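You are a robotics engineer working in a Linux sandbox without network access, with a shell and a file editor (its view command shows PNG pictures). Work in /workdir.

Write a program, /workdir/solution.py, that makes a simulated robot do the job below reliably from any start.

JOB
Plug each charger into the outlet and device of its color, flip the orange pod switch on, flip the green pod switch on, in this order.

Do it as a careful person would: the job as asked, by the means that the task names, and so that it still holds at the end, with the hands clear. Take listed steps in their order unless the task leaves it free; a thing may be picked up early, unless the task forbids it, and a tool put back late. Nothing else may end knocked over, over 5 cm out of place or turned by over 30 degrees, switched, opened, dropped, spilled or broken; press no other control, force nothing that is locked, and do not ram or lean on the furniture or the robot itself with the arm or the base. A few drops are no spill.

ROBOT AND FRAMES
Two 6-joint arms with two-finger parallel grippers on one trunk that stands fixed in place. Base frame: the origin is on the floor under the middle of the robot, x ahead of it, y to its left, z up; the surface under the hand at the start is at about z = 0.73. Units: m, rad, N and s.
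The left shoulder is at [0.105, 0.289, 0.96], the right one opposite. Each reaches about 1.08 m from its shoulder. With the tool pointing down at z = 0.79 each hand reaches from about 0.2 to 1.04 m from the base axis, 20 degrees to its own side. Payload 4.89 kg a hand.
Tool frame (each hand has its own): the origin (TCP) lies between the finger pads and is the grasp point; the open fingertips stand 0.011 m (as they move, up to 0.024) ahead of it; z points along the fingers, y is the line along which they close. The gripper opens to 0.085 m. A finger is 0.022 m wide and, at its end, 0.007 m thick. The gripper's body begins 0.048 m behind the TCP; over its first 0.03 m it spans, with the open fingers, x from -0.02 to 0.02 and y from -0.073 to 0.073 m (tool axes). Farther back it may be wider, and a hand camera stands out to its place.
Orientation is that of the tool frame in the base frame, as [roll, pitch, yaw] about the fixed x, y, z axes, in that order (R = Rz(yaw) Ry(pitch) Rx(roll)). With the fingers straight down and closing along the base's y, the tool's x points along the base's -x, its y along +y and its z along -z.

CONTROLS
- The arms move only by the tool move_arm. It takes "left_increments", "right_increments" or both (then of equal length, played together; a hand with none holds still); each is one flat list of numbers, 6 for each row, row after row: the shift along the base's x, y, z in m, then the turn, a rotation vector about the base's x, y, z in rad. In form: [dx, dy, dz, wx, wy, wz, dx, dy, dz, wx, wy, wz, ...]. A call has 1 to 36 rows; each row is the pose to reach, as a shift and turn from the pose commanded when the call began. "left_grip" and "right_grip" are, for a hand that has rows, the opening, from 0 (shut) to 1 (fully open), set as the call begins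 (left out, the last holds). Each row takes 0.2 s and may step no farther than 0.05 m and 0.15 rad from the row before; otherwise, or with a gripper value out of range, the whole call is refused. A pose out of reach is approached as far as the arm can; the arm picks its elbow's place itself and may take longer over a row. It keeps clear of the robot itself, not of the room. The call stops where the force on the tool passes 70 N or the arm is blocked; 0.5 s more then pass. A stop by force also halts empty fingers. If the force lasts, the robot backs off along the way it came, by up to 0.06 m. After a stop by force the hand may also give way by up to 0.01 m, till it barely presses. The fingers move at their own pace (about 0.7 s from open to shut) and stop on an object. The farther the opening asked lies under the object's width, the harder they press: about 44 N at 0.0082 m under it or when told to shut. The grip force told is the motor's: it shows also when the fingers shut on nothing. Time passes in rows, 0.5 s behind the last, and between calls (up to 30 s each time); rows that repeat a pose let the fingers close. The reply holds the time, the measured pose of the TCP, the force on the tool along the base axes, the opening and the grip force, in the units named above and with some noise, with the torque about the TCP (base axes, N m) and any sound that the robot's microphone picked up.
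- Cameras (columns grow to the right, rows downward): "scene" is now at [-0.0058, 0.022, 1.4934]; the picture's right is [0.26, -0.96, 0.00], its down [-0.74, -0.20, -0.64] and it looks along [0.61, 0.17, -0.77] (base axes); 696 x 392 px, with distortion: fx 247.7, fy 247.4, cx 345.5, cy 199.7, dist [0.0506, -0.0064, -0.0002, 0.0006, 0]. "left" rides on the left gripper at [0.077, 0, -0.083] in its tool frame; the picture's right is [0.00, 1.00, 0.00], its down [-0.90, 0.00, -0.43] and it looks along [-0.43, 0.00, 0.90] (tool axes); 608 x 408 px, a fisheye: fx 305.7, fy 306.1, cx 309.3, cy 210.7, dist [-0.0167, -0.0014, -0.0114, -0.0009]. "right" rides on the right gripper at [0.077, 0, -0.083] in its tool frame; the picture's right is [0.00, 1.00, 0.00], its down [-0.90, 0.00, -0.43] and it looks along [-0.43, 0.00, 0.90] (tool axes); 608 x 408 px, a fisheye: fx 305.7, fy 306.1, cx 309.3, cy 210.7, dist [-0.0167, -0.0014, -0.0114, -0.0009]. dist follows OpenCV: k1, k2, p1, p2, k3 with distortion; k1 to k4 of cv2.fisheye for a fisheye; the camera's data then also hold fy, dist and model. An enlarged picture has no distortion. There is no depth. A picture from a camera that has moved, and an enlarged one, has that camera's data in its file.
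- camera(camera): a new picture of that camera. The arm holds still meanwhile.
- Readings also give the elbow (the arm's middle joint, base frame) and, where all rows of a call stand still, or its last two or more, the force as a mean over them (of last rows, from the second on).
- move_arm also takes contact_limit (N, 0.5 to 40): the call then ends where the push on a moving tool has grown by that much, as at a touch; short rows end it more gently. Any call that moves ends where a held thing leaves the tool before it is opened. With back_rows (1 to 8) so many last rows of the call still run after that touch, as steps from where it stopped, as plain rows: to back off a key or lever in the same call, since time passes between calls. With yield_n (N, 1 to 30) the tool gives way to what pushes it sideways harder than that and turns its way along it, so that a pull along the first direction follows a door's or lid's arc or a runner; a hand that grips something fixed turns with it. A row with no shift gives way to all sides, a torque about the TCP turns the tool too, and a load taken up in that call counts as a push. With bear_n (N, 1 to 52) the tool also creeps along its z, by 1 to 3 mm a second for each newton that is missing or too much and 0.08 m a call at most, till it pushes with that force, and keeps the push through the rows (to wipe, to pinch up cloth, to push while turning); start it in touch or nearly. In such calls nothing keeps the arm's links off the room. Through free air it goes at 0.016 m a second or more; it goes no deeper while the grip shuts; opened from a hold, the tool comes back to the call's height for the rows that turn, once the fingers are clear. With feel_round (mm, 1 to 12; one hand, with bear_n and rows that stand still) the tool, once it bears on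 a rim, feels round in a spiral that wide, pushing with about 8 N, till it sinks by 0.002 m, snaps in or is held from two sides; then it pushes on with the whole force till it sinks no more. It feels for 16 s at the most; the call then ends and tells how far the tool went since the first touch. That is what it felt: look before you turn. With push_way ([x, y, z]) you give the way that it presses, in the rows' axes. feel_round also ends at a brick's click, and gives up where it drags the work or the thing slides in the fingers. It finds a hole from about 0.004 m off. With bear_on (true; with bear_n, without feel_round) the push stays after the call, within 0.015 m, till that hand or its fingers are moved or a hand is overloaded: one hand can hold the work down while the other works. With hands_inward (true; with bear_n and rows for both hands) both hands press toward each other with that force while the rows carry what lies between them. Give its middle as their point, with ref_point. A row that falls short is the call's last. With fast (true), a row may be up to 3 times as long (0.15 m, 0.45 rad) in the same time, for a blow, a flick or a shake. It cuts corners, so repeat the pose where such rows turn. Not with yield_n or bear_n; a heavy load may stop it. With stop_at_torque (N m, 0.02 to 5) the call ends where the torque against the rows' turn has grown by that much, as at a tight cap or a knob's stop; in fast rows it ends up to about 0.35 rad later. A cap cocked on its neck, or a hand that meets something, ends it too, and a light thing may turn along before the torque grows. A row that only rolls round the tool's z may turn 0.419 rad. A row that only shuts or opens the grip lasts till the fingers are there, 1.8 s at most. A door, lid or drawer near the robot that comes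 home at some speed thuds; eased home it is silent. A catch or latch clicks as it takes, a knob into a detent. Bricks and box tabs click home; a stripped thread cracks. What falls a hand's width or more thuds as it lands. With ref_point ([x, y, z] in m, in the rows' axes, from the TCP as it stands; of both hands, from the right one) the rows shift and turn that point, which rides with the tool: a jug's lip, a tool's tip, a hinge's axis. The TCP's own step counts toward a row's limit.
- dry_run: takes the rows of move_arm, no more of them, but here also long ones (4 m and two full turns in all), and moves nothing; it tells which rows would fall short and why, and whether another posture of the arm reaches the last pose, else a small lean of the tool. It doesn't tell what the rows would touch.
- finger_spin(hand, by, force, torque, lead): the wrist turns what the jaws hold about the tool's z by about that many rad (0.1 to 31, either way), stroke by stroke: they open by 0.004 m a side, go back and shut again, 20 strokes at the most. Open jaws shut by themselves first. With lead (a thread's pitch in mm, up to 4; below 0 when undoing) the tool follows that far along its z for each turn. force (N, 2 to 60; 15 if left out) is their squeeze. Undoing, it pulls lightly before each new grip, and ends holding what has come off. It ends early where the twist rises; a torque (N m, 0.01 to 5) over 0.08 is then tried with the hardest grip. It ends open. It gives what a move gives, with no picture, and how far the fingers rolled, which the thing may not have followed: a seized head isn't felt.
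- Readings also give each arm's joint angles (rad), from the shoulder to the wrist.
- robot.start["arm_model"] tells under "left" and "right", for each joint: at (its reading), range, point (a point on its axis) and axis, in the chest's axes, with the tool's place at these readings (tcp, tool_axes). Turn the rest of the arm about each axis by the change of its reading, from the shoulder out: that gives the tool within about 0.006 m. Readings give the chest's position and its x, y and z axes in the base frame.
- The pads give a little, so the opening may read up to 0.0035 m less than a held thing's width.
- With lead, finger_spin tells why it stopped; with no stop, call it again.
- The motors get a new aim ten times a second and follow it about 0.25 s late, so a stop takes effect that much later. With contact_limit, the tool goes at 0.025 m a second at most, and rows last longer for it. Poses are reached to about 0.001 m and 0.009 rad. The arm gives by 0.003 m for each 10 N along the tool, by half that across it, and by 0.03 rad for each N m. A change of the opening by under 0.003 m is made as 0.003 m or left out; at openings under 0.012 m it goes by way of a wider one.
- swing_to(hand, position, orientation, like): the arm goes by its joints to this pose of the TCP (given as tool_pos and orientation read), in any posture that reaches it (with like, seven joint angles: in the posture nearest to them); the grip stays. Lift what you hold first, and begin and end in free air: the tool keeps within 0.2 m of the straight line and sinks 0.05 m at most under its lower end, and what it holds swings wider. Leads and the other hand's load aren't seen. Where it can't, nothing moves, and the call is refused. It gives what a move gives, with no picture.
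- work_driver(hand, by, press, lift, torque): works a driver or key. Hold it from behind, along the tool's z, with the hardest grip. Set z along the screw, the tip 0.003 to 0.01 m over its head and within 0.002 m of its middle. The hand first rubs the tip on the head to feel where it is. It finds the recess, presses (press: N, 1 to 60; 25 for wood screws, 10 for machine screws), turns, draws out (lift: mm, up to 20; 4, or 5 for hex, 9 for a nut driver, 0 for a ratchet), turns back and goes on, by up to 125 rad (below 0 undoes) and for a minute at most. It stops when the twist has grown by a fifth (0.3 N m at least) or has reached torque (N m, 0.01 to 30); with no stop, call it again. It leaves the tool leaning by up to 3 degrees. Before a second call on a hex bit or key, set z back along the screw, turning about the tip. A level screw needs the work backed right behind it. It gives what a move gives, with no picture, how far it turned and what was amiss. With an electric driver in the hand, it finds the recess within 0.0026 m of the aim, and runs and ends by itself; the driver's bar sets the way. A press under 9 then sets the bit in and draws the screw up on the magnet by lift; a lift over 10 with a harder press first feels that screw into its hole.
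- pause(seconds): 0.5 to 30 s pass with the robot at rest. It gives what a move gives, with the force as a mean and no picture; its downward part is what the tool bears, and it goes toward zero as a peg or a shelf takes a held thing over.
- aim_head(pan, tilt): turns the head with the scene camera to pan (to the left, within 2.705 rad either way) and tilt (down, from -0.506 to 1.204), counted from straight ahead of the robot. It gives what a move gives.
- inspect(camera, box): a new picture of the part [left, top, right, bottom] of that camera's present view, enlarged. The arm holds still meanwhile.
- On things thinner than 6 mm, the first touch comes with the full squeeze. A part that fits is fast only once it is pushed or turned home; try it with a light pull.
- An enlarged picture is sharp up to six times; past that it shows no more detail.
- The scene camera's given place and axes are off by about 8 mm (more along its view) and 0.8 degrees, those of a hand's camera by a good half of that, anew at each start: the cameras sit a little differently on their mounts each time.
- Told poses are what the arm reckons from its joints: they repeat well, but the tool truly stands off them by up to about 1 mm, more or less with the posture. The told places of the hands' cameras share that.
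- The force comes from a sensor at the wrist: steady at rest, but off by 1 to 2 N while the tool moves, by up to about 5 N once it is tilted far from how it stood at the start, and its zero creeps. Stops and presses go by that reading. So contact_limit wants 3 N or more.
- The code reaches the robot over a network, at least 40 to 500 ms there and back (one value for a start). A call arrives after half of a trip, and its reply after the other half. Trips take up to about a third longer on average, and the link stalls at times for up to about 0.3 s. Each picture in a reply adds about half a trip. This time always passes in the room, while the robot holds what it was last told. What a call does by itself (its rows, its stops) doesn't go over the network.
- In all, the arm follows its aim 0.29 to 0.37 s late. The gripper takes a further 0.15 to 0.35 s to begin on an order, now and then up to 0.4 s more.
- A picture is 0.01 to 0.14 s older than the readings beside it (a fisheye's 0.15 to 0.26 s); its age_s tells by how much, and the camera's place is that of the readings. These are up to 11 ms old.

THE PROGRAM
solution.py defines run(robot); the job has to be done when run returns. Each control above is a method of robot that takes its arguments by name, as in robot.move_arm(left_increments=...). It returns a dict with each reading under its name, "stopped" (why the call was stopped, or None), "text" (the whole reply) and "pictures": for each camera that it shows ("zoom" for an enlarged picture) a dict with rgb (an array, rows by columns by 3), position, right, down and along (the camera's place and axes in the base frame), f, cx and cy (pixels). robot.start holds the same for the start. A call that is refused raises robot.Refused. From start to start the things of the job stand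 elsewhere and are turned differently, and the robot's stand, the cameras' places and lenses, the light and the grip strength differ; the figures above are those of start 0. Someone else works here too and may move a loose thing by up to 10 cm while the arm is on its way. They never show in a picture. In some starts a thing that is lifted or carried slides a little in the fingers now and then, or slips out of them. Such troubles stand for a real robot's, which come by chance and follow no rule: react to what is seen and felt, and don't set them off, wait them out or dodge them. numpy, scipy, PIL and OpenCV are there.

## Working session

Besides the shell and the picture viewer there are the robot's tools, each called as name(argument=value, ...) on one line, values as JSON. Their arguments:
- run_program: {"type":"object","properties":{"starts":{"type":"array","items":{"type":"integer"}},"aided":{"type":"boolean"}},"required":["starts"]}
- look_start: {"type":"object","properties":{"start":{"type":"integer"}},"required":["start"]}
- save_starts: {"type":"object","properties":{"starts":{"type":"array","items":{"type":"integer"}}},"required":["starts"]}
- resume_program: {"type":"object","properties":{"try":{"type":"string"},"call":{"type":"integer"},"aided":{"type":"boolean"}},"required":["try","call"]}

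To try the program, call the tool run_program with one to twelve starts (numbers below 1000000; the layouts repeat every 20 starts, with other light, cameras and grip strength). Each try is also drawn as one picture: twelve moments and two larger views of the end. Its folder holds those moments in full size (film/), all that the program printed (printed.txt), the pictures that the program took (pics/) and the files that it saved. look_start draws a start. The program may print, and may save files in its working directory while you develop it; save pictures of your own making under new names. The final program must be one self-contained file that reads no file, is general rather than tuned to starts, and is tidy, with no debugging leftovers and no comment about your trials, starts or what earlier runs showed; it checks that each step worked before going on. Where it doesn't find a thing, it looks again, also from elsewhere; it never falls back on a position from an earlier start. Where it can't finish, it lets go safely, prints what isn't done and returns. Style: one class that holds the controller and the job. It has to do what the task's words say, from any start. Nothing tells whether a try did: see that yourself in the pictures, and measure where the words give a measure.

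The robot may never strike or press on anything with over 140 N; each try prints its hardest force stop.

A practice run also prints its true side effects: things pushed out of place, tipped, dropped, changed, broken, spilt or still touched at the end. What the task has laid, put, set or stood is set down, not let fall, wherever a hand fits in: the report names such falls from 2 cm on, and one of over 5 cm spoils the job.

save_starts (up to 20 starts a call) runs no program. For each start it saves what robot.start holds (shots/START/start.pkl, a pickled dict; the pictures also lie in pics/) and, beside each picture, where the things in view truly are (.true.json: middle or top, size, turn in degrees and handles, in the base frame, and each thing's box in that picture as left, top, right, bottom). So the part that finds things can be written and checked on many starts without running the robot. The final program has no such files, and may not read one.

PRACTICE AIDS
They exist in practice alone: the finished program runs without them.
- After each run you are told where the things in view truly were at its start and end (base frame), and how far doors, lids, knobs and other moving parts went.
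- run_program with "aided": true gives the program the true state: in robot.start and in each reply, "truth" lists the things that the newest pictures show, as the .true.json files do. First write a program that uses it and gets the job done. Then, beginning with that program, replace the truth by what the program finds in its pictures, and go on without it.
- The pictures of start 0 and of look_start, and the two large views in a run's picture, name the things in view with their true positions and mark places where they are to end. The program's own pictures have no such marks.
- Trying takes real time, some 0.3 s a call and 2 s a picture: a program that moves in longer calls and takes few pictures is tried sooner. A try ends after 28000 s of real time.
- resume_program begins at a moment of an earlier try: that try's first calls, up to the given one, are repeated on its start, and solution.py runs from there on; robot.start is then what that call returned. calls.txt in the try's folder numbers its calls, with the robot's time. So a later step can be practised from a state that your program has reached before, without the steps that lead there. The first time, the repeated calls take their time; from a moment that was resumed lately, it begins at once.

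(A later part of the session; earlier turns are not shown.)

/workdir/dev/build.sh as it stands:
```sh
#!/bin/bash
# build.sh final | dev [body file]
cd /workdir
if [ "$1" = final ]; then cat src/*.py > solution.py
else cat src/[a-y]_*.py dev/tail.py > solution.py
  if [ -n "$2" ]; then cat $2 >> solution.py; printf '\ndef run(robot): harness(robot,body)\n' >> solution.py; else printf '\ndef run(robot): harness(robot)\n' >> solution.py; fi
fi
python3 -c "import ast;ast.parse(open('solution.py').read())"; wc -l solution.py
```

run_program(starts=[188,193,181])

```text
start 188: the program ran to its end; ended at 660 s after 477 calls; force stops 0; side effects: none; picture: runs/027_start188/film.png
truly, at the start (base frame, m): orange charger lead middle [0.734, 0.32, 0.733]; orange charger middle [0.77, 0.578, 0.747], turned -21.0 degrees; orange charger plug middle [0.748, 0.072, 0.736], turned -165.0 degrees; green charger lead middle [0.668, 0.335, 0.733]; green charger middle [0.694, 0.581, 0.747], turned -19.0 degrees; green charger plug middle [0.692, 0.099, 0.736], turned -163.0 degrees; blue charger lead middle [0.586, 0.174, 0.733]; blue charger middle [0.54, 0.406, 0.747], turned -1.0 degrees; blue charger plug middle [0.676, -0.032, 0.736], turned -145.0 degrees; yellow gear middle [0.724, -0.192, 0.752], turned -90.0 degrees; drive housing middle [0.625, -0.27, 0.751], turned -90.0 degrees
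truly, at the end (base frame, m): orange charger lead middle [0.705, 0.414, 0.744]; orange charger middle [0.798, 0.585, 0.772], turned -90.0 degrees; orange charger plug middle [0.805, 0.237, 0.776], turned -90.0 degrees; green charger lead middle [0.706, 0.327, 0.747]; green charger middle [0.798, 0.5, 0.772], turned -90.0 degrees; green charger plug middle [0.805, 0.157, 0.777], turned -90.0 degrees; blue charger lead middle [0.718, 0.231, 0.746]; blue charger middle [0.798, 0.415, 0.772], turned -90.0 degrees; blue charger plug middle [0.806, 0.04, 0.763], turned -90.0 degrees; green pod switch middle [0.848, 0.153, 0.789], slid to 0.006 (shut 0.0, open 0.006); charging chart middle [1.008, 0.344, 0.863], turned -90.0 degrees; receiver module middle [0.778, -0.2, 0.755], turned -90.0 degrees
truly, parts that move: red mailer right inner wall turns from 90 (shut) to 0 (open) degrees: 0 at the start, 0 to 0 on the way, 0 at the end; red mailer right front ear turns from 90 (shut) to 0 (open) degrees: -0 at the start, -0 to -0 on the way, -0 at the end; red mailer right wall top turns from 90 (shut) to 0 (open) degrees: 0 at the start, 0 to 0 on the way, 0 at the end; red mailer right outer wall turns from 90 (shut) to 0 (open) degrees: -0 at the start, -0 to -0 on the way, -0 at the end; orange pod switch slides from 0 (shut) to 6 (open) mm: -0 at the start, -0 to 6 on the way, 6 at the end; green pod switch slides from 0 (shut) to 6 (open) mm: -0 at the start, -0 to 6 on the way, 6 at the end
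orange charger: it won't go all the way in; trying again
green charger: it won't go all the way in; trying again
blue charger: it won't go all the way in; trying again
seated 6 switched ['orange', 'green']

start 193: the program ran to its end; ended at 631 s after 433 calls; force stops 0; side effects: none; picture: runs/027_start193/film.png
truly, at the start (base frame, m): orange charger lead middle [0.664, 0.14, 0.735]; orange charger middle [0.676, 0.4, 0.747], turned -18.0 degrees; orange charger plug middle [0.68, -0.106, 0.736], turned -162.0 degrees; green charger lead middle [0.595, 0.327, 0.733]; green charger middle [0.568, 0.574, 0.747], turned -6.0 degrees; green charger plug middle [0.669, 0.103, 0.736], turned -150.0 degrees; blue charger lead middle [0.463, 0.271, 0.733]; blue charger middle [0.477, 0.507, 0.747], turned -16.0 degrees; blue charger plug middle [0.498, 0.049, 0.736], turned -160.0 degrees; charging chart middle [0.891, 0.255, 0.863], turned -89.0 degrees
truly, at the end (base frame, m): orange charger lead middle [0.602, 0.341, 0.744]; orange charger middle [0.698, 0.535, 0.771], turned -90.0 degrees; orange charger plug middle [0.705, 0.186, 0.776], turned -90.0 degrees; green charger lead middle [0.607, 0.282, 0.746]; green charger middle [0.698, 0.45, 0.772], turned -90.0 degrees; green charger plug middle [0.705, 0.107, 0.776], turned -91.0 degrees; blue charger lead middle [0.62, 0.179, 0.753]; blue charger middle [0.698, 0.365, 0.772], turned -90.0 degrees; blue charger plug middle [0.706, -0.01, 0.763], turned -90.0 degrees; green pod switch middle [0.748, 0.102, 0.789], slid to 0.006 (shut 0.0, open 0.006); charging chart middle [0.891, 0.255, 0.863], turned -89.0 degrees; red shaft gear middle [0.624, -0.378, 0.77], turned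 -90.0 degrees; receiver module middle [0.678, -0.25, 0.755], turned -90.0 degrees; drive housing middle [0.525, -0.32, 0.751], turned -90.0 degrees; yellow gear middle [0.624, -0.242, 0.752], turned -90.0 degrees
truly, parts that move: red mailer right inner wall turns from 90 (shut) to 0 (open) degrees: 0 at the start, 0 to 0 on the way, 0 at the end; orange pod switch slides from 0 (shut) to 6 (open) mm: -0 at the start, -0 to 6 on the way, 6 at the end; green pod switch slides from 0 (shut) to 6 (open) mm: -0 at the start, -0 to 6 on the way, 6 at the end
blue plug: it isn't in its socket; trying again
seated 6 switched ['orange', 'green']

start 181: the program ran to its end; ended at 850 s after 469 calls; force stops 0; side effects: none; picture: runs/027_start181/film.png
truly, at the start (base frame, m): orange charger lead middle [0.62, 0.227, 0.733]; orange charger middle [0.67, 0.482, 0.747], turned -24.0 degrees; orange charger plug middle [0.621, -0.022, 0.736], turned -168.0 degrees; green charger lead middle [0.568, 0.329, 0.733]; green charger middle [0.597, 0.575, 0.747], turned -19.0 degrees; green charger plug middle [0.589, 0.093, 0.736], turned -163.0 degrees; blue charger lead middle [0.453, 0.263, 0.733]; blue charger middle [0.497, 0.495, 0.747], turned -23.0 degrees; blue charger plug middle [0.46, 0.038, 0.736], turned -167.0 degrees; yellow gear middle [0.624, -0.192, 0.752], turned -90.0 degrees; receiver module middle [0.678, -0.2, 0.755], turned -90.0 degrees; white gear middle [0.624, -0.26, 0.752], turned -90.0 degrees; battery pack middle [0.678, -0.26, 0.756], turned -90.0 degrees; drive housing middle [0.525, -0.27, 0.751], turned -90.0 degrees
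truly, at the end (base frame, m): orange charger lead middle [0.606, 0.41, 0.743]; orange charger middle [0.698, 0.585, 0.772], turned -90.0 degrees; orange charger plug middle [0.705, 0.236, 0.776], turned -90.0 degrees; green charger lead middle [0.61, 0.329, 0.748]; green charger middle [0.698, 0.5, 0.772], turned -90.0 degrees; green charger plug middle [0.706, 0.156, 0.776], turned -90.0 degrees; blue charger lead middle [0.62, 0.23, 0.747]; blue charger middle [0.698, 0.415, 0.772], turned -90.0 degrees; blue charger plug middle [0.706, 0.04, 0.762], turned -90.0 degrees; green pod switch middle [0.748, 0.152, 0.789], slid to 0.006 (shut 0.0, open 0.006); charging chart middle [0.898, 0.343, 0.863], turned -89.0 degrees; receiver module middle [0.678, -0.2, 0.755], turned -90.0 degrees; yellow gear middle [0.624, -0.192, 0.752], turned -90.0 degrees
truly, parts that move: orange pod switch slides from 0 (shut) to 6 (open) mm: -0 at the start, -0 to 6 on the way, 6 at the end; green pod switch slides from 0 (shut) to 6 (open) mm: -0 at the start, -0 to 6 on the way, 6 at the end
seated 6 switched ['orange', 'green']
```

```bash
cd /workdir; python3 dev/ev.py $(ls runs | tail -1 | cut -c1-3)
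```

```text
start181 F59 gaps -0.2..1.8 tow:gc tow:oc Oc(2) Gc(3) Bc(2) tow:op Op(4) Gp(3) Bp(12)
start188 F55 gaps -0.7..9.9 tow:gc tow:oc regrasp:oc [orange charger: it won't go all the way in; trying again] set_down: Oc(2) regrasp:gc [green charger: it won't go all the way in; trying again] set_down: Gc(2) regrasp:bc [blue charger: it won't go all the way in; trying again] set_down: Bc(2) press_home:op Op Gp(3) press_home:bp Bp
start193 F60 gaps -0.7..1.5 tow:gc tow:oc Oc(2) Gc(2) Bc(2) Gp(5) Op(3) [blue plug: it isn't in its socket; trying again] tow:bp Bp(2)
```

```bash
cd /workdir; dev/build.sh final; awk 'length>118' solution.py; python3 -m pyflakes solution.py 2>/dev/null; cp solution.py dev/final_v2.py; diff dev/final_v1.py solution.py | grep -c '^[<>]'; sed -n '/def try_socket/,/def reach_around/p' solution.py
```

```text
1461 solution.py
146
    def try_socket(self, offset):
        """Pushes lightly with the prongs at an offset. Returns the unloaded force and whether the part snapped."""
        part = self.held.part
        inward, prongs = self.sockets[part][:3, 0], self.SHAPES[part[1]].prongs
        self.line_up(np.array(offset) * 0.0014)
        rest = self.force()
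        self.shift(inward * (0.007 - self.depth()), step=0.002, contact_limit=8)
        self.check_held()
        return rest, self.heard('snap') or (self.depth() > 0 and self.push(inward, rest, prongs - self.depth(), 22))

    def insert(self):
        """Feels for the socket, pushes the held part in and lets go of it. Returns whether it snapped.

        Each round of probes begins with a new look at the grip, and ends early if the part jams.
        """
        part = self.held.part
        inward, prongs = self.sockets[part][:3, 0], self.SHAPES[part[1]].prongs
        for offsets in self.PROBES:
            self.approach()
            mouth = 0.0033
            for offset in offsets:
                rest, snapped = self.try_socket(offset)
                entered = self.depth() > mouth
                snapped = snapped or (entered and self.push(inward, rest, prongs - self.depth(), 58))
                if snapped or self.depth() > 0.55 * prongs:
                    self.relax(rest)
                    self.let_go()
                    return snapped
                mouth = np.clip(self.depth() + 0.0024, 0.002, mouth)
                give = (rest - self.force()) @ inward / self.STIFFNESS
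                self.shift(-inward * ((0.03 if entered else 0.003) + max(self.depth(), 0) + give), step=0.008)
                if entered:
                    break
        self.doubted.add(part)
        raise RuntimeError("the prongs don't find the socket")

    def gap_at_socket(self, part):
        """How far a part stands out of its socket, and whether it is stuck askew there."""
        home = self.home(part)
        prongs = self.SHAPES[part[1]].prongs
        for back, rise, loose in ((0.01, 0.01, 1), (-0.06, 0.015, 2), (0.03, 0.03, 3)):
            self.travel(self.pose([*self.apply(home, [-back, 0, 0])[:2], self.table + self.HOVER + rise],
                                  self.yaw_of(home)), opening=0.05)
            shot = self.zoom(home[:3, 3], 0.05)
            upright = [0.004, *(loose * np.array([0.001, 0.0003, 0.03, 0.01, 0.01]))]
            tilted = np.add(upright, [0, 0, 0.003, 0, 0.15, 0])
            guesses = [(out, upright, -0.002) for out in (0, prongs / 3, 2 * prongs / 3)]
            for out, spread, least in guesses + [(prongs / 2, tilted, 0.004)]:
                pose, quality = self.fit_part(shot, *part, home @ self.pose([-out, 0, 0]), spread,
                                              (30, 15, 8, 4), hidden='front')
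                gap, _, sag = -self.apply(np.linalg.inv(home), pose[:3, 3])
                if quality > 0.75 - 0.05 * loose and least < gap < prongs and sag < 0.007:
                    return gap, spread is tilted and abs(sag) > 0.002
        raise RuntimeError("it isn't in its socket")

    def reach_around(self, hand, opening):
```

run_program(starts=[200,201,202,203,204,205,206,207,208,209])

```text
start 200: the program ran to its end; ended at 442 s after 291 calls; force stops 0; side effects: none; picture: runs/028_start200/film.png
truly, at the start (base frame, m): orange charger lead middle [0.627, 0.211, 0.734]; orange charger middle [0.668, 0.468, 0.747], turned -22.0 degrees; orange charger plug middle [0.634, -0.037, 0.736], turned -166.0 degrees; green charger lead middle [0.603, 0.278, 0.733]; green charger middle [0.573, 0.525, 0.747], turned -6.0 degrees; green charger plug middle [0.678, 0.054, 0.736], turned -150.0 degrees; blue charger lead middle [0.426, 0.165, 0.733]; blue charger middle [0.476, 0.396, 0.747], turned -24.0 degrees; blue charger plug middle [0.427, -0.06, 0.736], turned -168.0 degrees; yellow gear middle [0.624, -0.242, 0.752], turned -90.0 degrees; receiver module middle [0.678, -0.25, 0.755], turned -90.0 degrees; white gear middle [0.624, -0.31, 0.752], turned -90.0 degrees; charging chart middle [0.892, 0.255, 0.863], turned -88.0 degrees; battery pack middle [0.678, -0.31, 0.756], turned -90.0 degrees; drive housing middle [0.525, -0.32, 0.751], turned -90.0 degrees; red shaft gear middle [0.624, -0.378, 0.77], turned -90.0 degrees
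truly, at the end (base frame, m): orange charger lead middle [0.601, 0.361, 0.744]; orange charger middle [0.698, 0.535, 0.771], turned -90.0 degrees; orange charger plug middle [0.705, 0.186, 0.776], turned -90.0 degrees; green charger lead middle [0.61, 0.278, 0.746]; green charger middle [0.698, 0.45, 0.772], turned -90.0 degrees; green charger plug middle [0.706, 0.106, 0.776], turned -90.0 degrees; blue charger lead middle [0.62, 0.179, 0.75]; blue charger middle [0.698, 0.365, 0.771], turned -90.0 degrees; blue charger plug middle [0.706, -0.01, 0.763], turned -90.0 degrees; green pod switch middle [0.748, 0.102, 0.789], slid to 0.006 (shut 0.0, open 0.006); charging chart middle [0.892, 0.255, 0.863], turned -88.0 degrees; red shaft gear middle [0.624, -0.378, 0.77], turned -90.0 degrees; receiver module middle [0.678, -0.25, 0.755], turned -90.0 degrees; drive housing middle [0.525, -0.32, 0.751], turned -90.0 degrees; yellow gear middle [0.624, -0.242, 0.752], turned -90.0 degrees
truly, parts that move: red mailer right inner wall turns from 90 (shut) to 0 (open) degrees: 0 at the start, 0 to 0 on the way, 0 at the end; orange pod switch slides from 0 (shut) to 6 (open) mm: -0 at the start, -0 to 6 on the way, 6 at the end; green pod switch slides from 0 (shut) to 6 (open) mm: -0 at the start, -0 to 6 on the way, 6 at the end
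orange charger is plugged in
green charger is plugged in
blue charger is plugged in
green plug is plugged in
orange plug is plugged in
blue plug is plugged in
the orange pod is switched on
the green pod is switched on
all steps are done

start 201: the program ran to its end; ended at 476 s after 314 calls; force stops 0; side effects: none; picture: runs/028_start201/film.png
truly, at the start (base frame, m): orange charger lead middle [0.62, 0.227, 0.733]; orange charger middle [0.67, 0.482, 0.747], turned -24.0 degrees; orange charger plug middle [0.621, -0.022, 0.736], turned -168.0 degrees; green charger lead middle [0.568, 0.329, 0.733]; green charger middle [0.597, 0.575, 0.747], turned -19.0 degrees; green charger plug middle [0.589, 0.093, 0.736], turned -163.0 degrees; blue charger lead middle [0.453, 0.263, 0.733]; blue charger middle [0.497, 0.495, 0.747], turned -23.0 degrees; blue charger plug middle [0.46, 0.038, 0.736], turned -167.0 degrees; yellow gear middle [0.624, -0.192, 0.752], turned -90.0 degrees; receiver module middle [0.678, -0.2, 0.755], turned -90.0 degrees; white gear middle [0.624, -0.26, 0.752], turned -90.0 degrees; battery pack middle [0.678, -0.26, 0.756], turned -90.0 degrees; drive housing middle [0.525, -0.27, 0.751], turned -90.0 degrees; red shaft gear middle [0.624, -0.328, 0.77], turned -90.0 degrees; drive motor middle [0.678, -0.32, 0.755], turned -90.0 degrees
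truly, at the end (base frame, m): orange charger lead middle [0.606, 0.408, 0.743]; orange charger middle [0.698, 0.585, 0.772], turned -90.0 degrees; orange charger plug middle [0.705, 0.236, 0.776], turned -90.0 degrees; green charger lead middle [0.609, 0.329, 0.747]; green charger middle [0.698, 0.5, 0.772], turned -90.0 degrees; green charger plug middle [0.705, 0.156, 0.776], turned -90.0 degrees; blue charger lead middle [0.618, 0.231, 0.748]; blue charger middle [0.698, 0.415, 0.772], turned -90.0 degrees; blue charger plug middle [0.705, 0.04, 0.763], turned -90.0 degrees; green pod switch middle [0.748, 0.152, 0.789], slid to 0.006 (shut 0.0, open 0.006); charging chart middle [0.898, 0.343, 0.863], turned -89.0 degrees; receiver module middle [0.678, -0.2, 0.755], turned -90.0 degrees; yellow gear middle [0.624, -0.192, 0.752], turned -90.0 degrees
truly, parts that move: orange pod switch slides from 0 (shut) to 6 (open) mm: -0 at the start, -0 to 6 on the way, 6 at the end; green pod switch slides from 0 (shut) to 6 (open) mm: -0 at the start, -0 to 6 on the way, 6 at the end
orange charger is plugged in
green charger is plugged in
blue charger is plugged in
orange plug: the fingers shut on nothing; trying again
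orange plug: the arm was stopped: stopped in row 3 (left hand): the held thing left the tool; the commanded pose is now the measured one; trying again
orange plug is plugged in
green plug is plugged in
blue plug is plugged in
the orange pod is switched on
the green pod is switched on
all steps are done

start 202: the program ran to its end; ended at 393 s after 280 calls; force stops 0; side effects: none; picture: runs/028_start202/film.png
truly, at the start (base frame, m): orange charger lead middle [0.643, 0.255, 0.733]; orange charger middle [0.661, 0.515, 0.747], turned -17.0 degrees; orange charger plug middle [0.676, 0.009, 0.736], turned -161.0 degrees; green charger lead middle [0.557, 0.3, 0.733]; green charger middle [0.58, 0.547, 0.747], turned -18.0 degrees; green charger plug middle [0.583, 0.065, 0.736], turned -162.0 degrees; blue charger lead middle [0.491, 0.291, 0.733]; blue charger middle [0.51, 0.526, 0.747], turned -17.0 degrees; blue charger plug middle [0.521, 0.068, 0.736], turned -161.0 degrees; yellow gear middle [0.624, -0.192, 0.752], turned -90.0 degrees; receiver module middle [0.678, -0.2, 0.755], turned -90.0 degrees; white gear middle [0.624, -0.26, 0.752], turned -90.0 degrees; battery pack middle [0.678, -0.26, 0.756], turned -90.0 degrees; drive housing middle [0.525, -0.27, 0.751], turned -90.0 degrees; red shaft gear middle [0.624, -0.328, 0.77], turned -90.0 degrees; drive motor middle [0.678, -0.32, 0.755], turned -90.0 degrees
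truly, at the end (base frame, m): orange charger lead middle [0.613, 0.4, 0.743]; orange charger middle [0.698, 0.585, 0.772], turned -90.0 degrees; orange charger plug middle [0.706, 0.236, 0.776], turned -90.0 degrees; green charger lead middle [0.611, 0.349, 0.747]; green charger middle [0.698, 0.5, 0.772], turned -90.0 degrees; green charger plug middle [0.705, 0.157, 0.776], turned -91.0 degrees; blue charger lead middle [0.617, 0.231, 0.748]; blue charger middle [0.698, 0.415, 0.771], turned -90.0 degrees; blue charger plug middle [0.706, 0.04, 0.763], turned -90.0 degrees; green pod switch middle [0.748, 0.152, 0.789], slid to 0.006 (shut 0.0, open 0.006); charging chart middle [0.895, 0.361, 0.863], turned -87.0 degrees; receiver module middle [0.678, -0.2, 0.755], turned -90.0 degrees; yellow gear middle [0.624, -0.192, 0.752], turned -90.0 degrees
truly, parts that move: orange pod switch slides from 0 (shut) to 6 (open) mm: -0 at the start, -0 to 6 on the way, 6 at the end; green pod switch slides from 0 (shut) to 6 (open) mm: -0 at the start, -0 to 6 on the way, 6 at the end
orange charger is plugged in
green charger is plugged in
blue charger is plugged in
orange plug is plugged in
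green plug is plugged in
blue plug is plugged in
the orange pod is switched on
the green pod is switched on
all steps are done

start 203: the program ran to its end; ended at 419 s after 260 calls; force stops 0; side effects: none; picture: runs/028_start203/film.png
truly, at the start (base frame, m): orange charger lead middle [0.639, 0.313, 0.733]; orange charger middle [0.661, 0.572, 0.747], turned -18.0 degrees; orange charger plug middle [0.665, 0.066, 0.736], turned -162.0 degrees; green charger lead middle [0.557, 0.25, 0.733]; green charger middle [0.58, 0.497, 0.747], turned -18.0 degrees; green charger plug middle [0.583, 0.015, 0.736], turned -162.0 degrees; blue charger lead middle [0.426, 0.155, 0.733]; blue charger middle [0.403, 0.39, 0.747], turned -7.0 degrees; blue charger plug middle [0.495, -0.059, 0.736], turned -151.0 degrees; yellow gear middle [0.624, -0.242, 0.752], turned -90.0 degrees; receiver module middle [0.678, -0.25, 0.755], turned -90.0 degrees; white gear middle [0.624, -0.31, 0.752], turned -90.0 degrees; drive housing middle [0.525, -0.32, 0.751], turned -90.0 degrees; battery pack middle [0.678, -0.31, 0.756], turned -90.0 degrees; red shaft gear middle [0.624, -0.378, 0.77], turned -90.0 degrees; drive motor middle [0.678, -0.37, 0.755], turned -90.0 degrees
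truly, at the end (base frame, m): orange charger lead middle [0.603, 0.362, 0.744]; orange charger middle [0.698, 0.535, 0.772], turned -90.0 degrees; orange charger plug middle [0.706, 0.186, 0.776], turned -90.0 degrees; green charger lead middle [0.605, 0.279, 0.745]; green charger middle [0.698, 0.45, 0.772], turned -90.0 degrees; green charger plug middle [0.706, 0.106, 0.776], turned -90.0 degrees; blue charger lead middle [0.62, 0.179, 0.751]; blue charger middle [0.698, 0.365, 0.772], turned -90.0 degrees; blue charger plug middle [0.706, -0.01, 0.763], turned -90.0 degrees; green pod switch middle [0.748, 0.102, 0.789], slid to 0.006 (shut 0.0, open 0.006); charging chart middle [0.901, 0.26, 0.863], turned -89.0 degrees; red shaft gear middle [0.624, -0.378, 0.77], turned -90.0 degrees; receiver module middle [0.678, -0.25, 0.755], turned -90.0 degrees; drive housing middle [0.525, -0.32, 0.751], turned -90.0 degrees
truly, parts that move: red mailer right inner wall turns from 90 (shut) to 0 (open) degrees: 0 at the start, 0 to 0 on the way, 0 at the end; orange pod switch slides from 0 (shut) to 6 (open) mm: -0 at the start, -0 to 6 on the way, 6 at the end; green pod switch slides from 0 (shut) to 6 (open) mm: -0 at the start, -0 to 6 on the way, 6 at the end
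green charger is plugged in
orange charger is plugged in
blue charger is plugged in
orange plug is plugged in
green plug is plugged in
blue plug is plugged in
the orange pod is switched on
the green pod is switched on
all steps are done

start 204: the program ran to its end; ended at 400 s after 272 calls; force stops 0; side effects: none; picture: runs/028_start204/film.png
truly, at the start (base frame, m): orange charger lead middle [0.728, 0.231, 0.733]; orange charger middle [0.738, 0.491, 0.747], turned -15.0 degrees; orange charger plug middle [0.767, -0.015, 0.736], turned -159.0 degrees; green charger lead middle [0.609, 0.201, 0.733]; green charger middle [0.651, 0.445, 0.747], turned -23.0 degrees; green charger plug middle [0.615, -0.036, 0.736], turned -167.0 degrees; blue charger lead middle [0.59, 0.314, 0.733]; blue charger middle [0.61, 0.548, 0.747], turned -17.0 degrees; blue charger plug middle [0.627, 0.098, 0.736], turned -162.0 degrees; yellow gear middle [0.724, -0.192, 0.752], turned -90.0 degrees; drive housing middle [0.625, -0.27, 0.751], turned -90.0 degrees; white gear middle [0.724, -0.26, 0.752], turned -90.0 degrees; receiver module middle [0.778, -0.2, 0.755], turned -90.0 degrees; battery pack middle [0.778, -0.26, 0.756], turned -90.0 degrees
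truly, at the end (base frame, m): orange charger lead middle [0.701, 0.414, 0.744]; orange charger middle [0.798, 0.585, 0.772], turned -90.0 degrees; orange charger plug middle [0.805, 0.236, 0.776], turned -90.0 degrees; green charger lead middle [0.707, 0.324, 0.747]; green charger middle [0.798, 0.5, 0.772], turned -90.0 degrees; green charger plug middle [0.806, 0.156, 0.776], turned -90.0 degrees; blue charger lead middle [0.719, 0.231, 0.746]; blue charger middle [0.798, 0.415, 0.772], turned -90.0 degrees; blue charger plug middle [0.806, 0.04, 0.763], turned -91.0 degrees; green pod switch middle [0.848, 0.152, 0.789], slid to 0.006 (shut 0.0, open 0.006); charging chart middle [1.001, 0.299, 0.863], turned -92.0 degrees; receiver module middle [0.778, -0.2, 0.755], turned -90.0 degrees; yellow gear middle [0.724, -0.192, 0.752], turned -90.0 degrees
truly, parts that move: red mailer right inner wall turns from 90 (shut) to 0 (open) degrees: 0 at the start, 0 to 0 on the way, 0 at the end; red mailer right front ear turns from 90 (shut) to 0 (open) degrees: -0 at the start, -0 to -0 on the way, -0 at the end; red mailer right wall top turns from 90 (shut) to 0 (open) degrees: 0 at the start, 0 to 0 on the way, 0 at the end; red mailer right outer wall turns from 90 (shut) to 0 (open) degrees: -0 at the start, -0 to -0 on the way, -0 at the end; orange pod switch slides from 0 (shut) to 6 (open) mm: -0 at the start, -0 to 6 on the way, 6 at the end; green pod switch slides from 0 (shut) to 6 (open) mm: -0 at the start, -0 to 6 on the way, 6 at the end
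orange charger is plugged in
green charger is plugged in
blue charger is plugged in
orange plug is plugged in
blue plug is plugged in
green plug is plugged in
the orange pod is switched on
the green pod is switched on
all steps are done

start 205: the program ran to its end; ended at 392 s after 273 calls; force stops 0; side effects: none; picture: runs/028_start205/film.png
truly, at the start (base frame, m): orange charger lead middle [0.625, 0.208, 0.733]; orange charger middle [0.654, 0.467, 0.747], turned -19.0 degrees; orange charger plug middle [0.645, -0.039, 0.736], turned -163.0 degrees; green charger lead middle [0.563, 0.245, 0.733]; green charger middle [0.58, 0.492, 0.747], turned -17.0 degrees; green charger plug middle [0.595, 0.01, 0.736], turned -161.0 degrees; blue charger lead middle [0.454, 0.131, 0.733]; blue charger middle [0.471, 0.367, 0.747], turned -16.0 degrees; blue charger plug middle [0.487, -0.091, 0.736], turned -160.0 degrees; yellow gear middle [0.624, -0.242, 0.752], turned -90.0 degrees; receiver module middle [0.678, -0.25, 0.755], turned -90.0 degrees; white gear middle [0.624, -0.31, 0.752], turned -90.0 degrees; battery pack middle [0.678, -0.31, 0.756], turned -90.0 degrees; drive housing middle [0.525, -0.32, 0.751], turned -90.0 degrees
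truly, at the end (base frame, m): orange charger lead middle [0.602, 0.362, 0.745]; orange charger middle [0.698, 0.535, 0.772], turned -90.0 degrees; orange charger plug middle [0.705, 0.186, 0.776], turned -90.0 degrees; green charger lead middle [0.605, 0.279, 0.745]; green charger middle [0.698, 0.45, 0.772], turned -90.0 degrees; green charger plug middle [0.705, 0.106, 0.776], turned -90.0 degrees; blue charger lead middle [0.62, 0.179, 0.752]; blue charger middle [0.698, 0.365, 0.772], turned -90.0 degrees; blue charger plug middle [0.706, -0.01, 0.763], turned -90.0 degrees; green pod switch middle [0.748, 0.102, 0.789], slid to 0.006 (shut 0.0, open 0.006); charging chart middle [0.899, 0.298, 0.863], turned -89.0 degrees; red shaft gear middle [0.624, -0.378, 0.77], turned -90.0 degrees; receiver module middle [0.678, -0.25, 0.755], turned -90.0 degrees; drive housing middle [0.525, -0.32, 0.751], turned -90.0 degrees; yellow gear middle [0.624, -0.242, 0.752], turned -90.0 degrees
truly, parts that move: red mailer right inner wall turns from 90 (shut) to 0 (open) degrees: 0 at the start, 0 to 0 on the way, 0 at the end; orange pod switch slides from 0 (shut) to 6 (open) mm: -0 at the start, -0 to 6 on the way, 6 at the end; green pod switch slides from 0 (shut) to 6 (open) mm: -0 at the start, -0 to 6 on the way, 6 at the end
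orange charger is plugged in
green charger is plugged in
blue charger is plugged in
orange plug is plugged in
green plug is plugged in
blue plug is plugged in
the orange pod is switched on
the green pod is switched on
all steps are done

start 206: the program ran to its end; ended at 480 s after 300 calls; force stops 0; side effects: none; picture: runs/028_start206/film.png
truly, at the start (base frame, m): orange charger lead middle [0.642, 0.236, 0.734]; orange charger middle [0.675, 0.494, 0.747], turned -20.0 degrees; orange charger plug middle [0.656, -0.012, 0.736], turned -164.0 degrees; green charger lead middle [0.615, 0.296, 0.733]; green charger middle [0.61, 0.544, 0.747], turned -11.0 degrees; green charger plug middle [0.668, 0.065, 0.736], turned -156.0 degrees; blue charger lead middle [0.471, 0.17, 0.733]; blue charger middle [0.469, 0.406, 0.747], turned -12.0 degrees; blue charger plug middle [0.521, -0.049, 0.736], turned -156.0 degrees; yellow gear middle [0.624, -0.242, 0.752], turned -90.0 degrees; receiver module middle [0.678, -0.25, 0.755], turned -90.0 degrees; white gear middle [0.624, -0.31, 0.752], turned -90.0 degrees
truly, at the end (base frame, m): orange charger lead middle [0.601, 0.36, 0.745]; orange charger middle [0.697, 0.535, 0.772], turned -90.0 degrees; orange charger plug middle [0.705, 0.187, 0.776], turned -90.0 degrees; green charger lead middle [0.614, 0.285, 0.743]; green charger middle [0.698, 0.45, 0.772], turned -90.0 degrees; green charger plug middle [0.705, 0.107, 0.776], turned -91.0 degrees; blue charger lead middle [0.622, 0.179, 0.749]; blue charger middle [0.698, 0.365, 0.772], turned -90.0 degrees; blue charger plug middle [0.706, -0.01, 0.763], turned -90.0 degrees; green pod switch middle [0.748, 0.103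, 0.789], slid to 0.006 (shut 0.0, open 0.006); charging chart middle [0.891, 0.26, 0.863], turned -89.0 degrees; red shaft gear middle [0.624, -0.378, 0.77], turned -90.0 degrees; receiver module middle [0.678, -0.25, 0.755], turned -90.0 degrees; drive housing middle [0.525, -0.32, 0.751], turned -90.0 degrees; yellow gear middle [0.624, -0.242, 0.752], turned -90.0 degrees
truly, parts that move: orange pod switch slides from 0 (shut) to 6 (open) mm: -0 at the start, -0 to 6 on the way, 6 at the end; green pod switch slides from 0 (shut) to 6 (open) mm: -0 at the start, -0 to 6 on the way, 6 at the end
orange charger is plugged in
green charger is plugged in
blue charger is plugged in
green plug is plugged in
orange plug is plugged in
blue plug is plugged in
the orange pod is switched on
the green pod is switched on
all steps are done

start 207: the program ran to its end; ended at 414 s after 283 calls; force stops 0; side effects: none; picture: runs/028_start207/film.png
truly, at the start (base frame, m): orange charger lead middle [0.637, 0.249, 0.733]; orange charger middle [0.675, 0.506, 0.747], turned -21.0 degrees; orange charger plug middle [0.649, 0.001, 0.736], turned -165.0 degrees; green charger lead middle [0.637, 0.448, 0.733]; green charger middle [0.672, 0.698, 0.747], turned -16.0 degrees; green charger plug middle [0.689, 0.216, 0.736], turned -160.0 degrees; blue charger lead middle [0.476, 0.231, 0.733]; blue charger middle [0.445, 0.465, 0.747], turned -5.0 degrees; blue charger plug middle [0.552, 0.019, 0.736], turned -149.0 degrees; yellow gear middle [0.624, -0.142, 0.752], turned -90.0 degrees; receiver module middle [0.678, -0.15, 0.755], turned -90.0 degrees; white gear middle [0.624, -0.21, 0.752], turned -90.0 degrees; battery pack middle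 [0.678, -0.21, 0.756], turned -90.0 degrees; drive housing middle [0.525, -0.22, 0.751], turned -90.0 degrees; red shaft gear middle [0.624, -0.278, 0.77], turned -90.0 degrees; drive motor middle [0.678, -0.27, 0.755], turned -90.0 degrees
truly, at the end (base frame, m): orange charger lead middle [0.602, 0.461, 0.744]; orange charger middle [0.698, 0.635, 0.771], turned -90.0 degrees; orange charger plug middle [0.707, 0.286, 0.776], turned -90.0 degrees; green charger lead middle [0.607, 0.38, 0.746]; green charger middle [0.698, 0.55, 0.772], turned -90.0 degrees; green charger plug middle [0.706, 0.206, 0.776], turned -91.0 degrees; blue charger lead middle [0.619, 0.279, 0.751]; blue charger middle [0.698, 0.465, 0.772], turned -90.0 degrees; blue charger plug middle [0.705, 0.09, 0.763], turned -90.0 degrees; green pod switch middle [0.748, 0.202, 0.789], slid to 0.006 (shut 0.0, open 0.006); charging chart middle [0.898, 0.35, 0.863], turned -88.0 degrees; receiver module middle [0.678, -0.15, 0.755], turned -90.0 degrees; yellow gear middle [0.624, -0.142, 0.752], turned -90.0 degrees
truly, parts that move: orange pod switch slides from 0 (shut) to 6 (open) mm: -0 at the start, -0 to 6 on the way, 6 at the end; green pod switch slides from 0 (shut) to 6 (open) mm: -0 at the start, -0 to 6 on the way, 6 at the end
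orange charger is plugged in
green charger is plugged in
blue charger is plugged in
green plug is plugged in
orange plug is plugged in
blue plug is plugged in
the orange pod is switched on
the green pod is switched on
all steps are done

start 208: the program ran to its end; ended at 449 s after 283 calls; force stops 0; side effects: none; picture: runs/028_start208/film.png
truly, at the start (base frame, m): orange charger lead middle [0.734, 0.32, 0.733]; orange charger middle [0.77, 0.578, 0.747], turned -21.0 degrees; orange charger plug middle [0.748, 0.072, 0.736], turned -165.0 degrees; green charger lead middle [0.668, 0.334, 0.733]; green charger middle [0.695, 0.581, 0.747], turned -19.0 degrees; green charger plug middle [0.692, 0.099, 0.736], turned -163.0 degrees; blue charger lead middle [0.586, 0.174, 0.733]; blue charger middle [0.541, 0.406, 0.747], turned -1.0 degrees; blue charger plug middle [0.676, -0.032, 0.736], turned -145.0 degrees
truly, at the end (base frame, m): orange charger lead middle [0.705, 0.412, 0.744]; orange charger middle [0.798, 0.585, 0.772], turned -90.0 degrees; orange charger plug middle [0.806, 0.236, 0.776], turned -90.0 degrees; green charger lead middle [0.704, 0.328, 0.745]; green charger middle [0.798, 0.5, 0.772], turned -90.0 degrees; green charger plug middle [0.805, 0.156, 0.776], turned -90.0 degrees; blue charger lead middle [0.72, 0.229, 0.751]; blue charger middle [0.798, 0.415, 0.772], turned -90.0 degrees; blue charger plug middle [0.806, 0.04, 0.763], turned -90.0 degrees; green pod switch middle [0.848, 0.152, 0.789], slid to 0.006 (shut 0.0, open 0.006); charging chart middle [1.008, 0.343, 0.863], turned -90.0 degrees; receiver module middle [0.778, -0.2, 0.755], turned -90.0 degrees; yellow gear middle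 [0.724, -0.192, 0.752], turned -90.0 degrees
truly, parts that move: red mailer right inner wall turns from 90 (shut) to 0 (open) degrees: 0 at the start, 0 to 0 on the way, 0 at the end; red mailer right front ear turns from 90 (shut) to 0 (open) degrees: -0 at the start, -0 to -0 on the way, -0 at the end; red mailer right wall top turns from 90 (shut) to 0 (open) degrees: 0 at the start, 0 to 0 on the way, 0 at the end; red mailer right outer wall turns from 90 (shut) to 0 (open) degrees: -0 at the start, -0 to -0 on the way, -0 at the end; orange pod switch slides from 0 (shut) to 6 (open) mm: -0 at the start, -0 to 6 on the way, 6 at the end; green pod switch slides from 0 (shut) to 6 (open) mm: -0 at the start, -0 to 6 on the way, 6 at the end
orange charger is plugged in
green charger is plugged in
blue charger is plugged in
orange plug is plugged in
green plug is plugged in
blue plug is plugged in
the orange pod is switched on
the green pod is switched on
all steps are done

start 209: the program ran to its end; ended at 510 s after 295 calls; force stops 0; side effects: none; picture: runs/028_start209/film.png
truly, at the start (base frame, m): orange charger lead middle [0.6, 0.178, 0.733]; orange charger middle [0.65, 0.433, 0.747], turned -28.0 degrees; orange charger plug middle [0.567, -0.067, 0.736], turned -172.0 degrees; green charger lead middle [0.566, 0.329, 0.733]; green charger middle [0.638, 0.566, 0.747], turned -29.0 degrees; green charger plug middle [0.546, 0.093, 0.736], turned -173.0 degrees; blue charger lead middle [0.43, 0.149, 0.733]; blue charger middle [0.439, 0.385, 0.747], turned -15.0 degrees; blue charger plug middle [0.469, -0.072, 0.736], turned -159.0 degrees; charging chart middle [0.899, 0.282, 0.863], turned -89.0 degrees
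truly, at the end (base frame, m): orange charger lead middle [0.602, 0.362, 0.745]; orange charger middle [0.698, 0.535, 0.772], turned -90.0 degrees; orange charger plug middle [0.706, 0.186, 0.776], turned -90.0 degrees; green charger lead middle [0.606, 0.28, 0.745]; green charger middle [0.698, 0.45, 0.772], turned -90.0 degrees; green charger plug middle [0.706, 0.106, 0.776], turned -90.0 degrees; blue charger lead middle [0.62, 0.179, 0.751]; blue charger middle [0.698, 0.365, 0.771], turned -90.0 degrees; blue charger plug middle [0.706, -0.01, 0.763], turned -90.0 degrees; green pod switch middle [0.748, 0.102, 0.789], slid to 0.006 (shut 0.0, open 0.006); charging chart middle [0.899, 0.282, 0.863], turned -89.0 degrees; red shaft gear middle [0.624, -0.378, 0.77], turned -90.0 degrees; receiver module middle [0.678, -0.25, 0.755], turned -90.0 degrees; drive housing middle [0.525, -0.32, 0.751], turned -90.0 degrees; yellow gear middle [0.624, -0.242, 0.752], turned -90.0 degrees
truly, parts that move: red mailer right inner wall turns from 90 (shut) to 0 (open) degrees: 0 at the start, 0 to 0 on the way, 0 at the end; orange pod switch slides from 0 (shut) to 6 (open) mm: -0 at the start, -0 to 6 on the way, 6 at the end; green pod switch slides from 0 (shut) to 6 (open) mm: -0 at the start, -0 to 6 on the way, 6 at the end
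orange charger is plugged in
green charger is plugged in
blue charger is plugged in
orange plug is plugged in
green plug is plugged in
blue plug is plugged in
the orange pod is switched on
the green pod is switched on
all steps are done
```

```bash
cd /workdir && cmp solution.py dev/final_v2.py && wc -l solution.py && ls runs | tail -12 && cat runs/028_start201/printed.txt && cat runs/028_start201/calls.txt | head -150
```

```text
1461 solution.py
027_start188
027_start193
028_start200
028_start201
028_start202
028_start203
028_start204
028_start205
028_start206
028_start207
028_start208
028_start209
orange charger is plugged in
green charger is plugged in
blue charger is plugged in
orange plug: the fingers shut on nothing; trying again
orange plug: the arm was stopped: stopped in row 3 (left hand): the held thing left the tool; the commanded pose is now the measured one; trying again
orange plug is plugged in
green plug is plugged in
blue plug is plugged in
the orange pod is switched on
the green pod is switched on
all steps are done
1 3.4 s move_arm
2 6.4 s move_arm
3 8.2 s move_arm
4 8.3 s inspect
5 11.4 s move_arm
6 11.6 s inspect
7 13.7 s move_arm
8 13.8 s camera
9 16.5 s move_arm
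10 16.6 s camera
11 19.1 s move_arm
12 19.2 s camera
13 21.9 s move_arm
14 22.1 s camera
15 24.8 s move_arm
16 24.9 s camera
17 27.6 s move_arm
18 27.8 s camera
19 33.3 s move_arm
20 33.6 s inspect
21 35.2 s move_arm
22 35.4 s inspect
23 37.4 s move_arm
24 37.5 s inspect
25 39.2 s move_arm
26 39.4 s inspect
27 41.0 s move_arm
28 41.1 s inspect
29 42.8 s move_arm
30 43.0 s inspect
31 45.2 s move_arm
32 45.3 s inspect
33 46.9 s move_arm
34 47.1 s inspect
35 48.8 s move_arm
36 48.9 s inspect
37 50.7 s move_arm
38 50.9 s inspect
39 52.4 s move_arm
40 52.5 s inspect
41 54.2 s move_arm
42 54.4 s inspect
43 56.4 s move_arm
44 56.5 s inspect
45 58.1 s move_arm
46 58.2 s inspect
47 59.9 s move_arm
48 60.1 s inspect
49 64.6 s move_arm
50 64.7 s inspect
51 66.7 s move_arm
52 70.1 s move_arm
53 72.5 s move_arm
54 73.5 s move_arm
55 77.5 s move_arm
56 78.5 s move_arm
57 80.7 s move_arm
58 82.3 s move_arm
59 84.5 s move_arm
60 84.7 s inspect
61 86.8 s move_arm
62 89.9 s move_arm
63 92.4 s move_arm
64 93.4 s move_arm
65 95.3 s move_arm
66 96.3 s move_arm
67 98.3 s move_arm
68 99.9 s move_arm
69 101.5 s move_arm
70 101.7 s inspect
71 103.5 s move_arm
72 106.9 s move_arm
73 109.3 s move_arm
74 110.3 s move_arm
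75 110.5 s inspect
76 113.0 s move_arm
77 118.5 s move_arm
78 118.7 s inspect
79 120.3 s move_arm
80 122.3 s move_arm
81 124.6 s move_arm
82 125.6 s move_arm
83 126.6 s move_arm
84 127.6 s move_arm
85 128.6 s move_arm
86 129.6 s move_arm
87 130.6 s move_arm
88 131.6 s move_arm
89 132.7 s move_arm
90 133.9 s move_arm
91 135.0 s move_arm
92 136.2 s move_arm
93 137.4 s move_arm
94 138.6 s move_arm
95 140.8 s move_arm
96 142.2 s move_arm
97 143.6 s move_arm
98 143.7 s inspect
99 147.1 s move_arm
100 147.2 s inspect
101 149.2 s move_arm
102 152.6 s move_arm
103 155.0 s move_arm
104 155.9 s move_arm
105 156.1 s inspect
106 158.7 s move_arm
107 159.7 s move_arm
108 166.4 s move_arm
109 170.0 s move_arm
110 170.1 s inspect
111 171.8 s move_arm
112 173.8 s move_arm
113 175.6 s move_arm
114 176.6 s move_arm
115 177.6 s move_arm
116 178.6 s move_arm
117 179.6 s move_arm
118 180.6 s move_arm
119 181.5 s move_arm
120 182.5 s move_arm
121 183.8 s move_arm
122 184.9 s move_arm
123 186.2 s move_arm
124 188.3 s move_arm
125 189.8 s move_arm
126 191.2 s move_arm
127 191.4 s inspect
128 194.7 s move_arm
129 194.8 s inspect
130 196.7 s move_arm
131 200.1 s move_arm
132 202.5 s move_arm
133 203.5 s move_arm
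134 203.6 s inspect
135 206.2 s move_arm
136 212.0 s move_arm
137 215.4 s move_arm
138 215.6 s inspect
139 217.3 s move_arm
140 219.3 s move_arm
141 221.3 s move_arm
142 222.3 s move_arm
143 223.3 s move_arm
144 224.5 s move_arm
145 225.5 s move_arm
146 226.6 s move_arm
147 227.6 s move_arm
148 228.6 s move_arm
149 229.6 s move_arm
150 230.8 s move_arm
```

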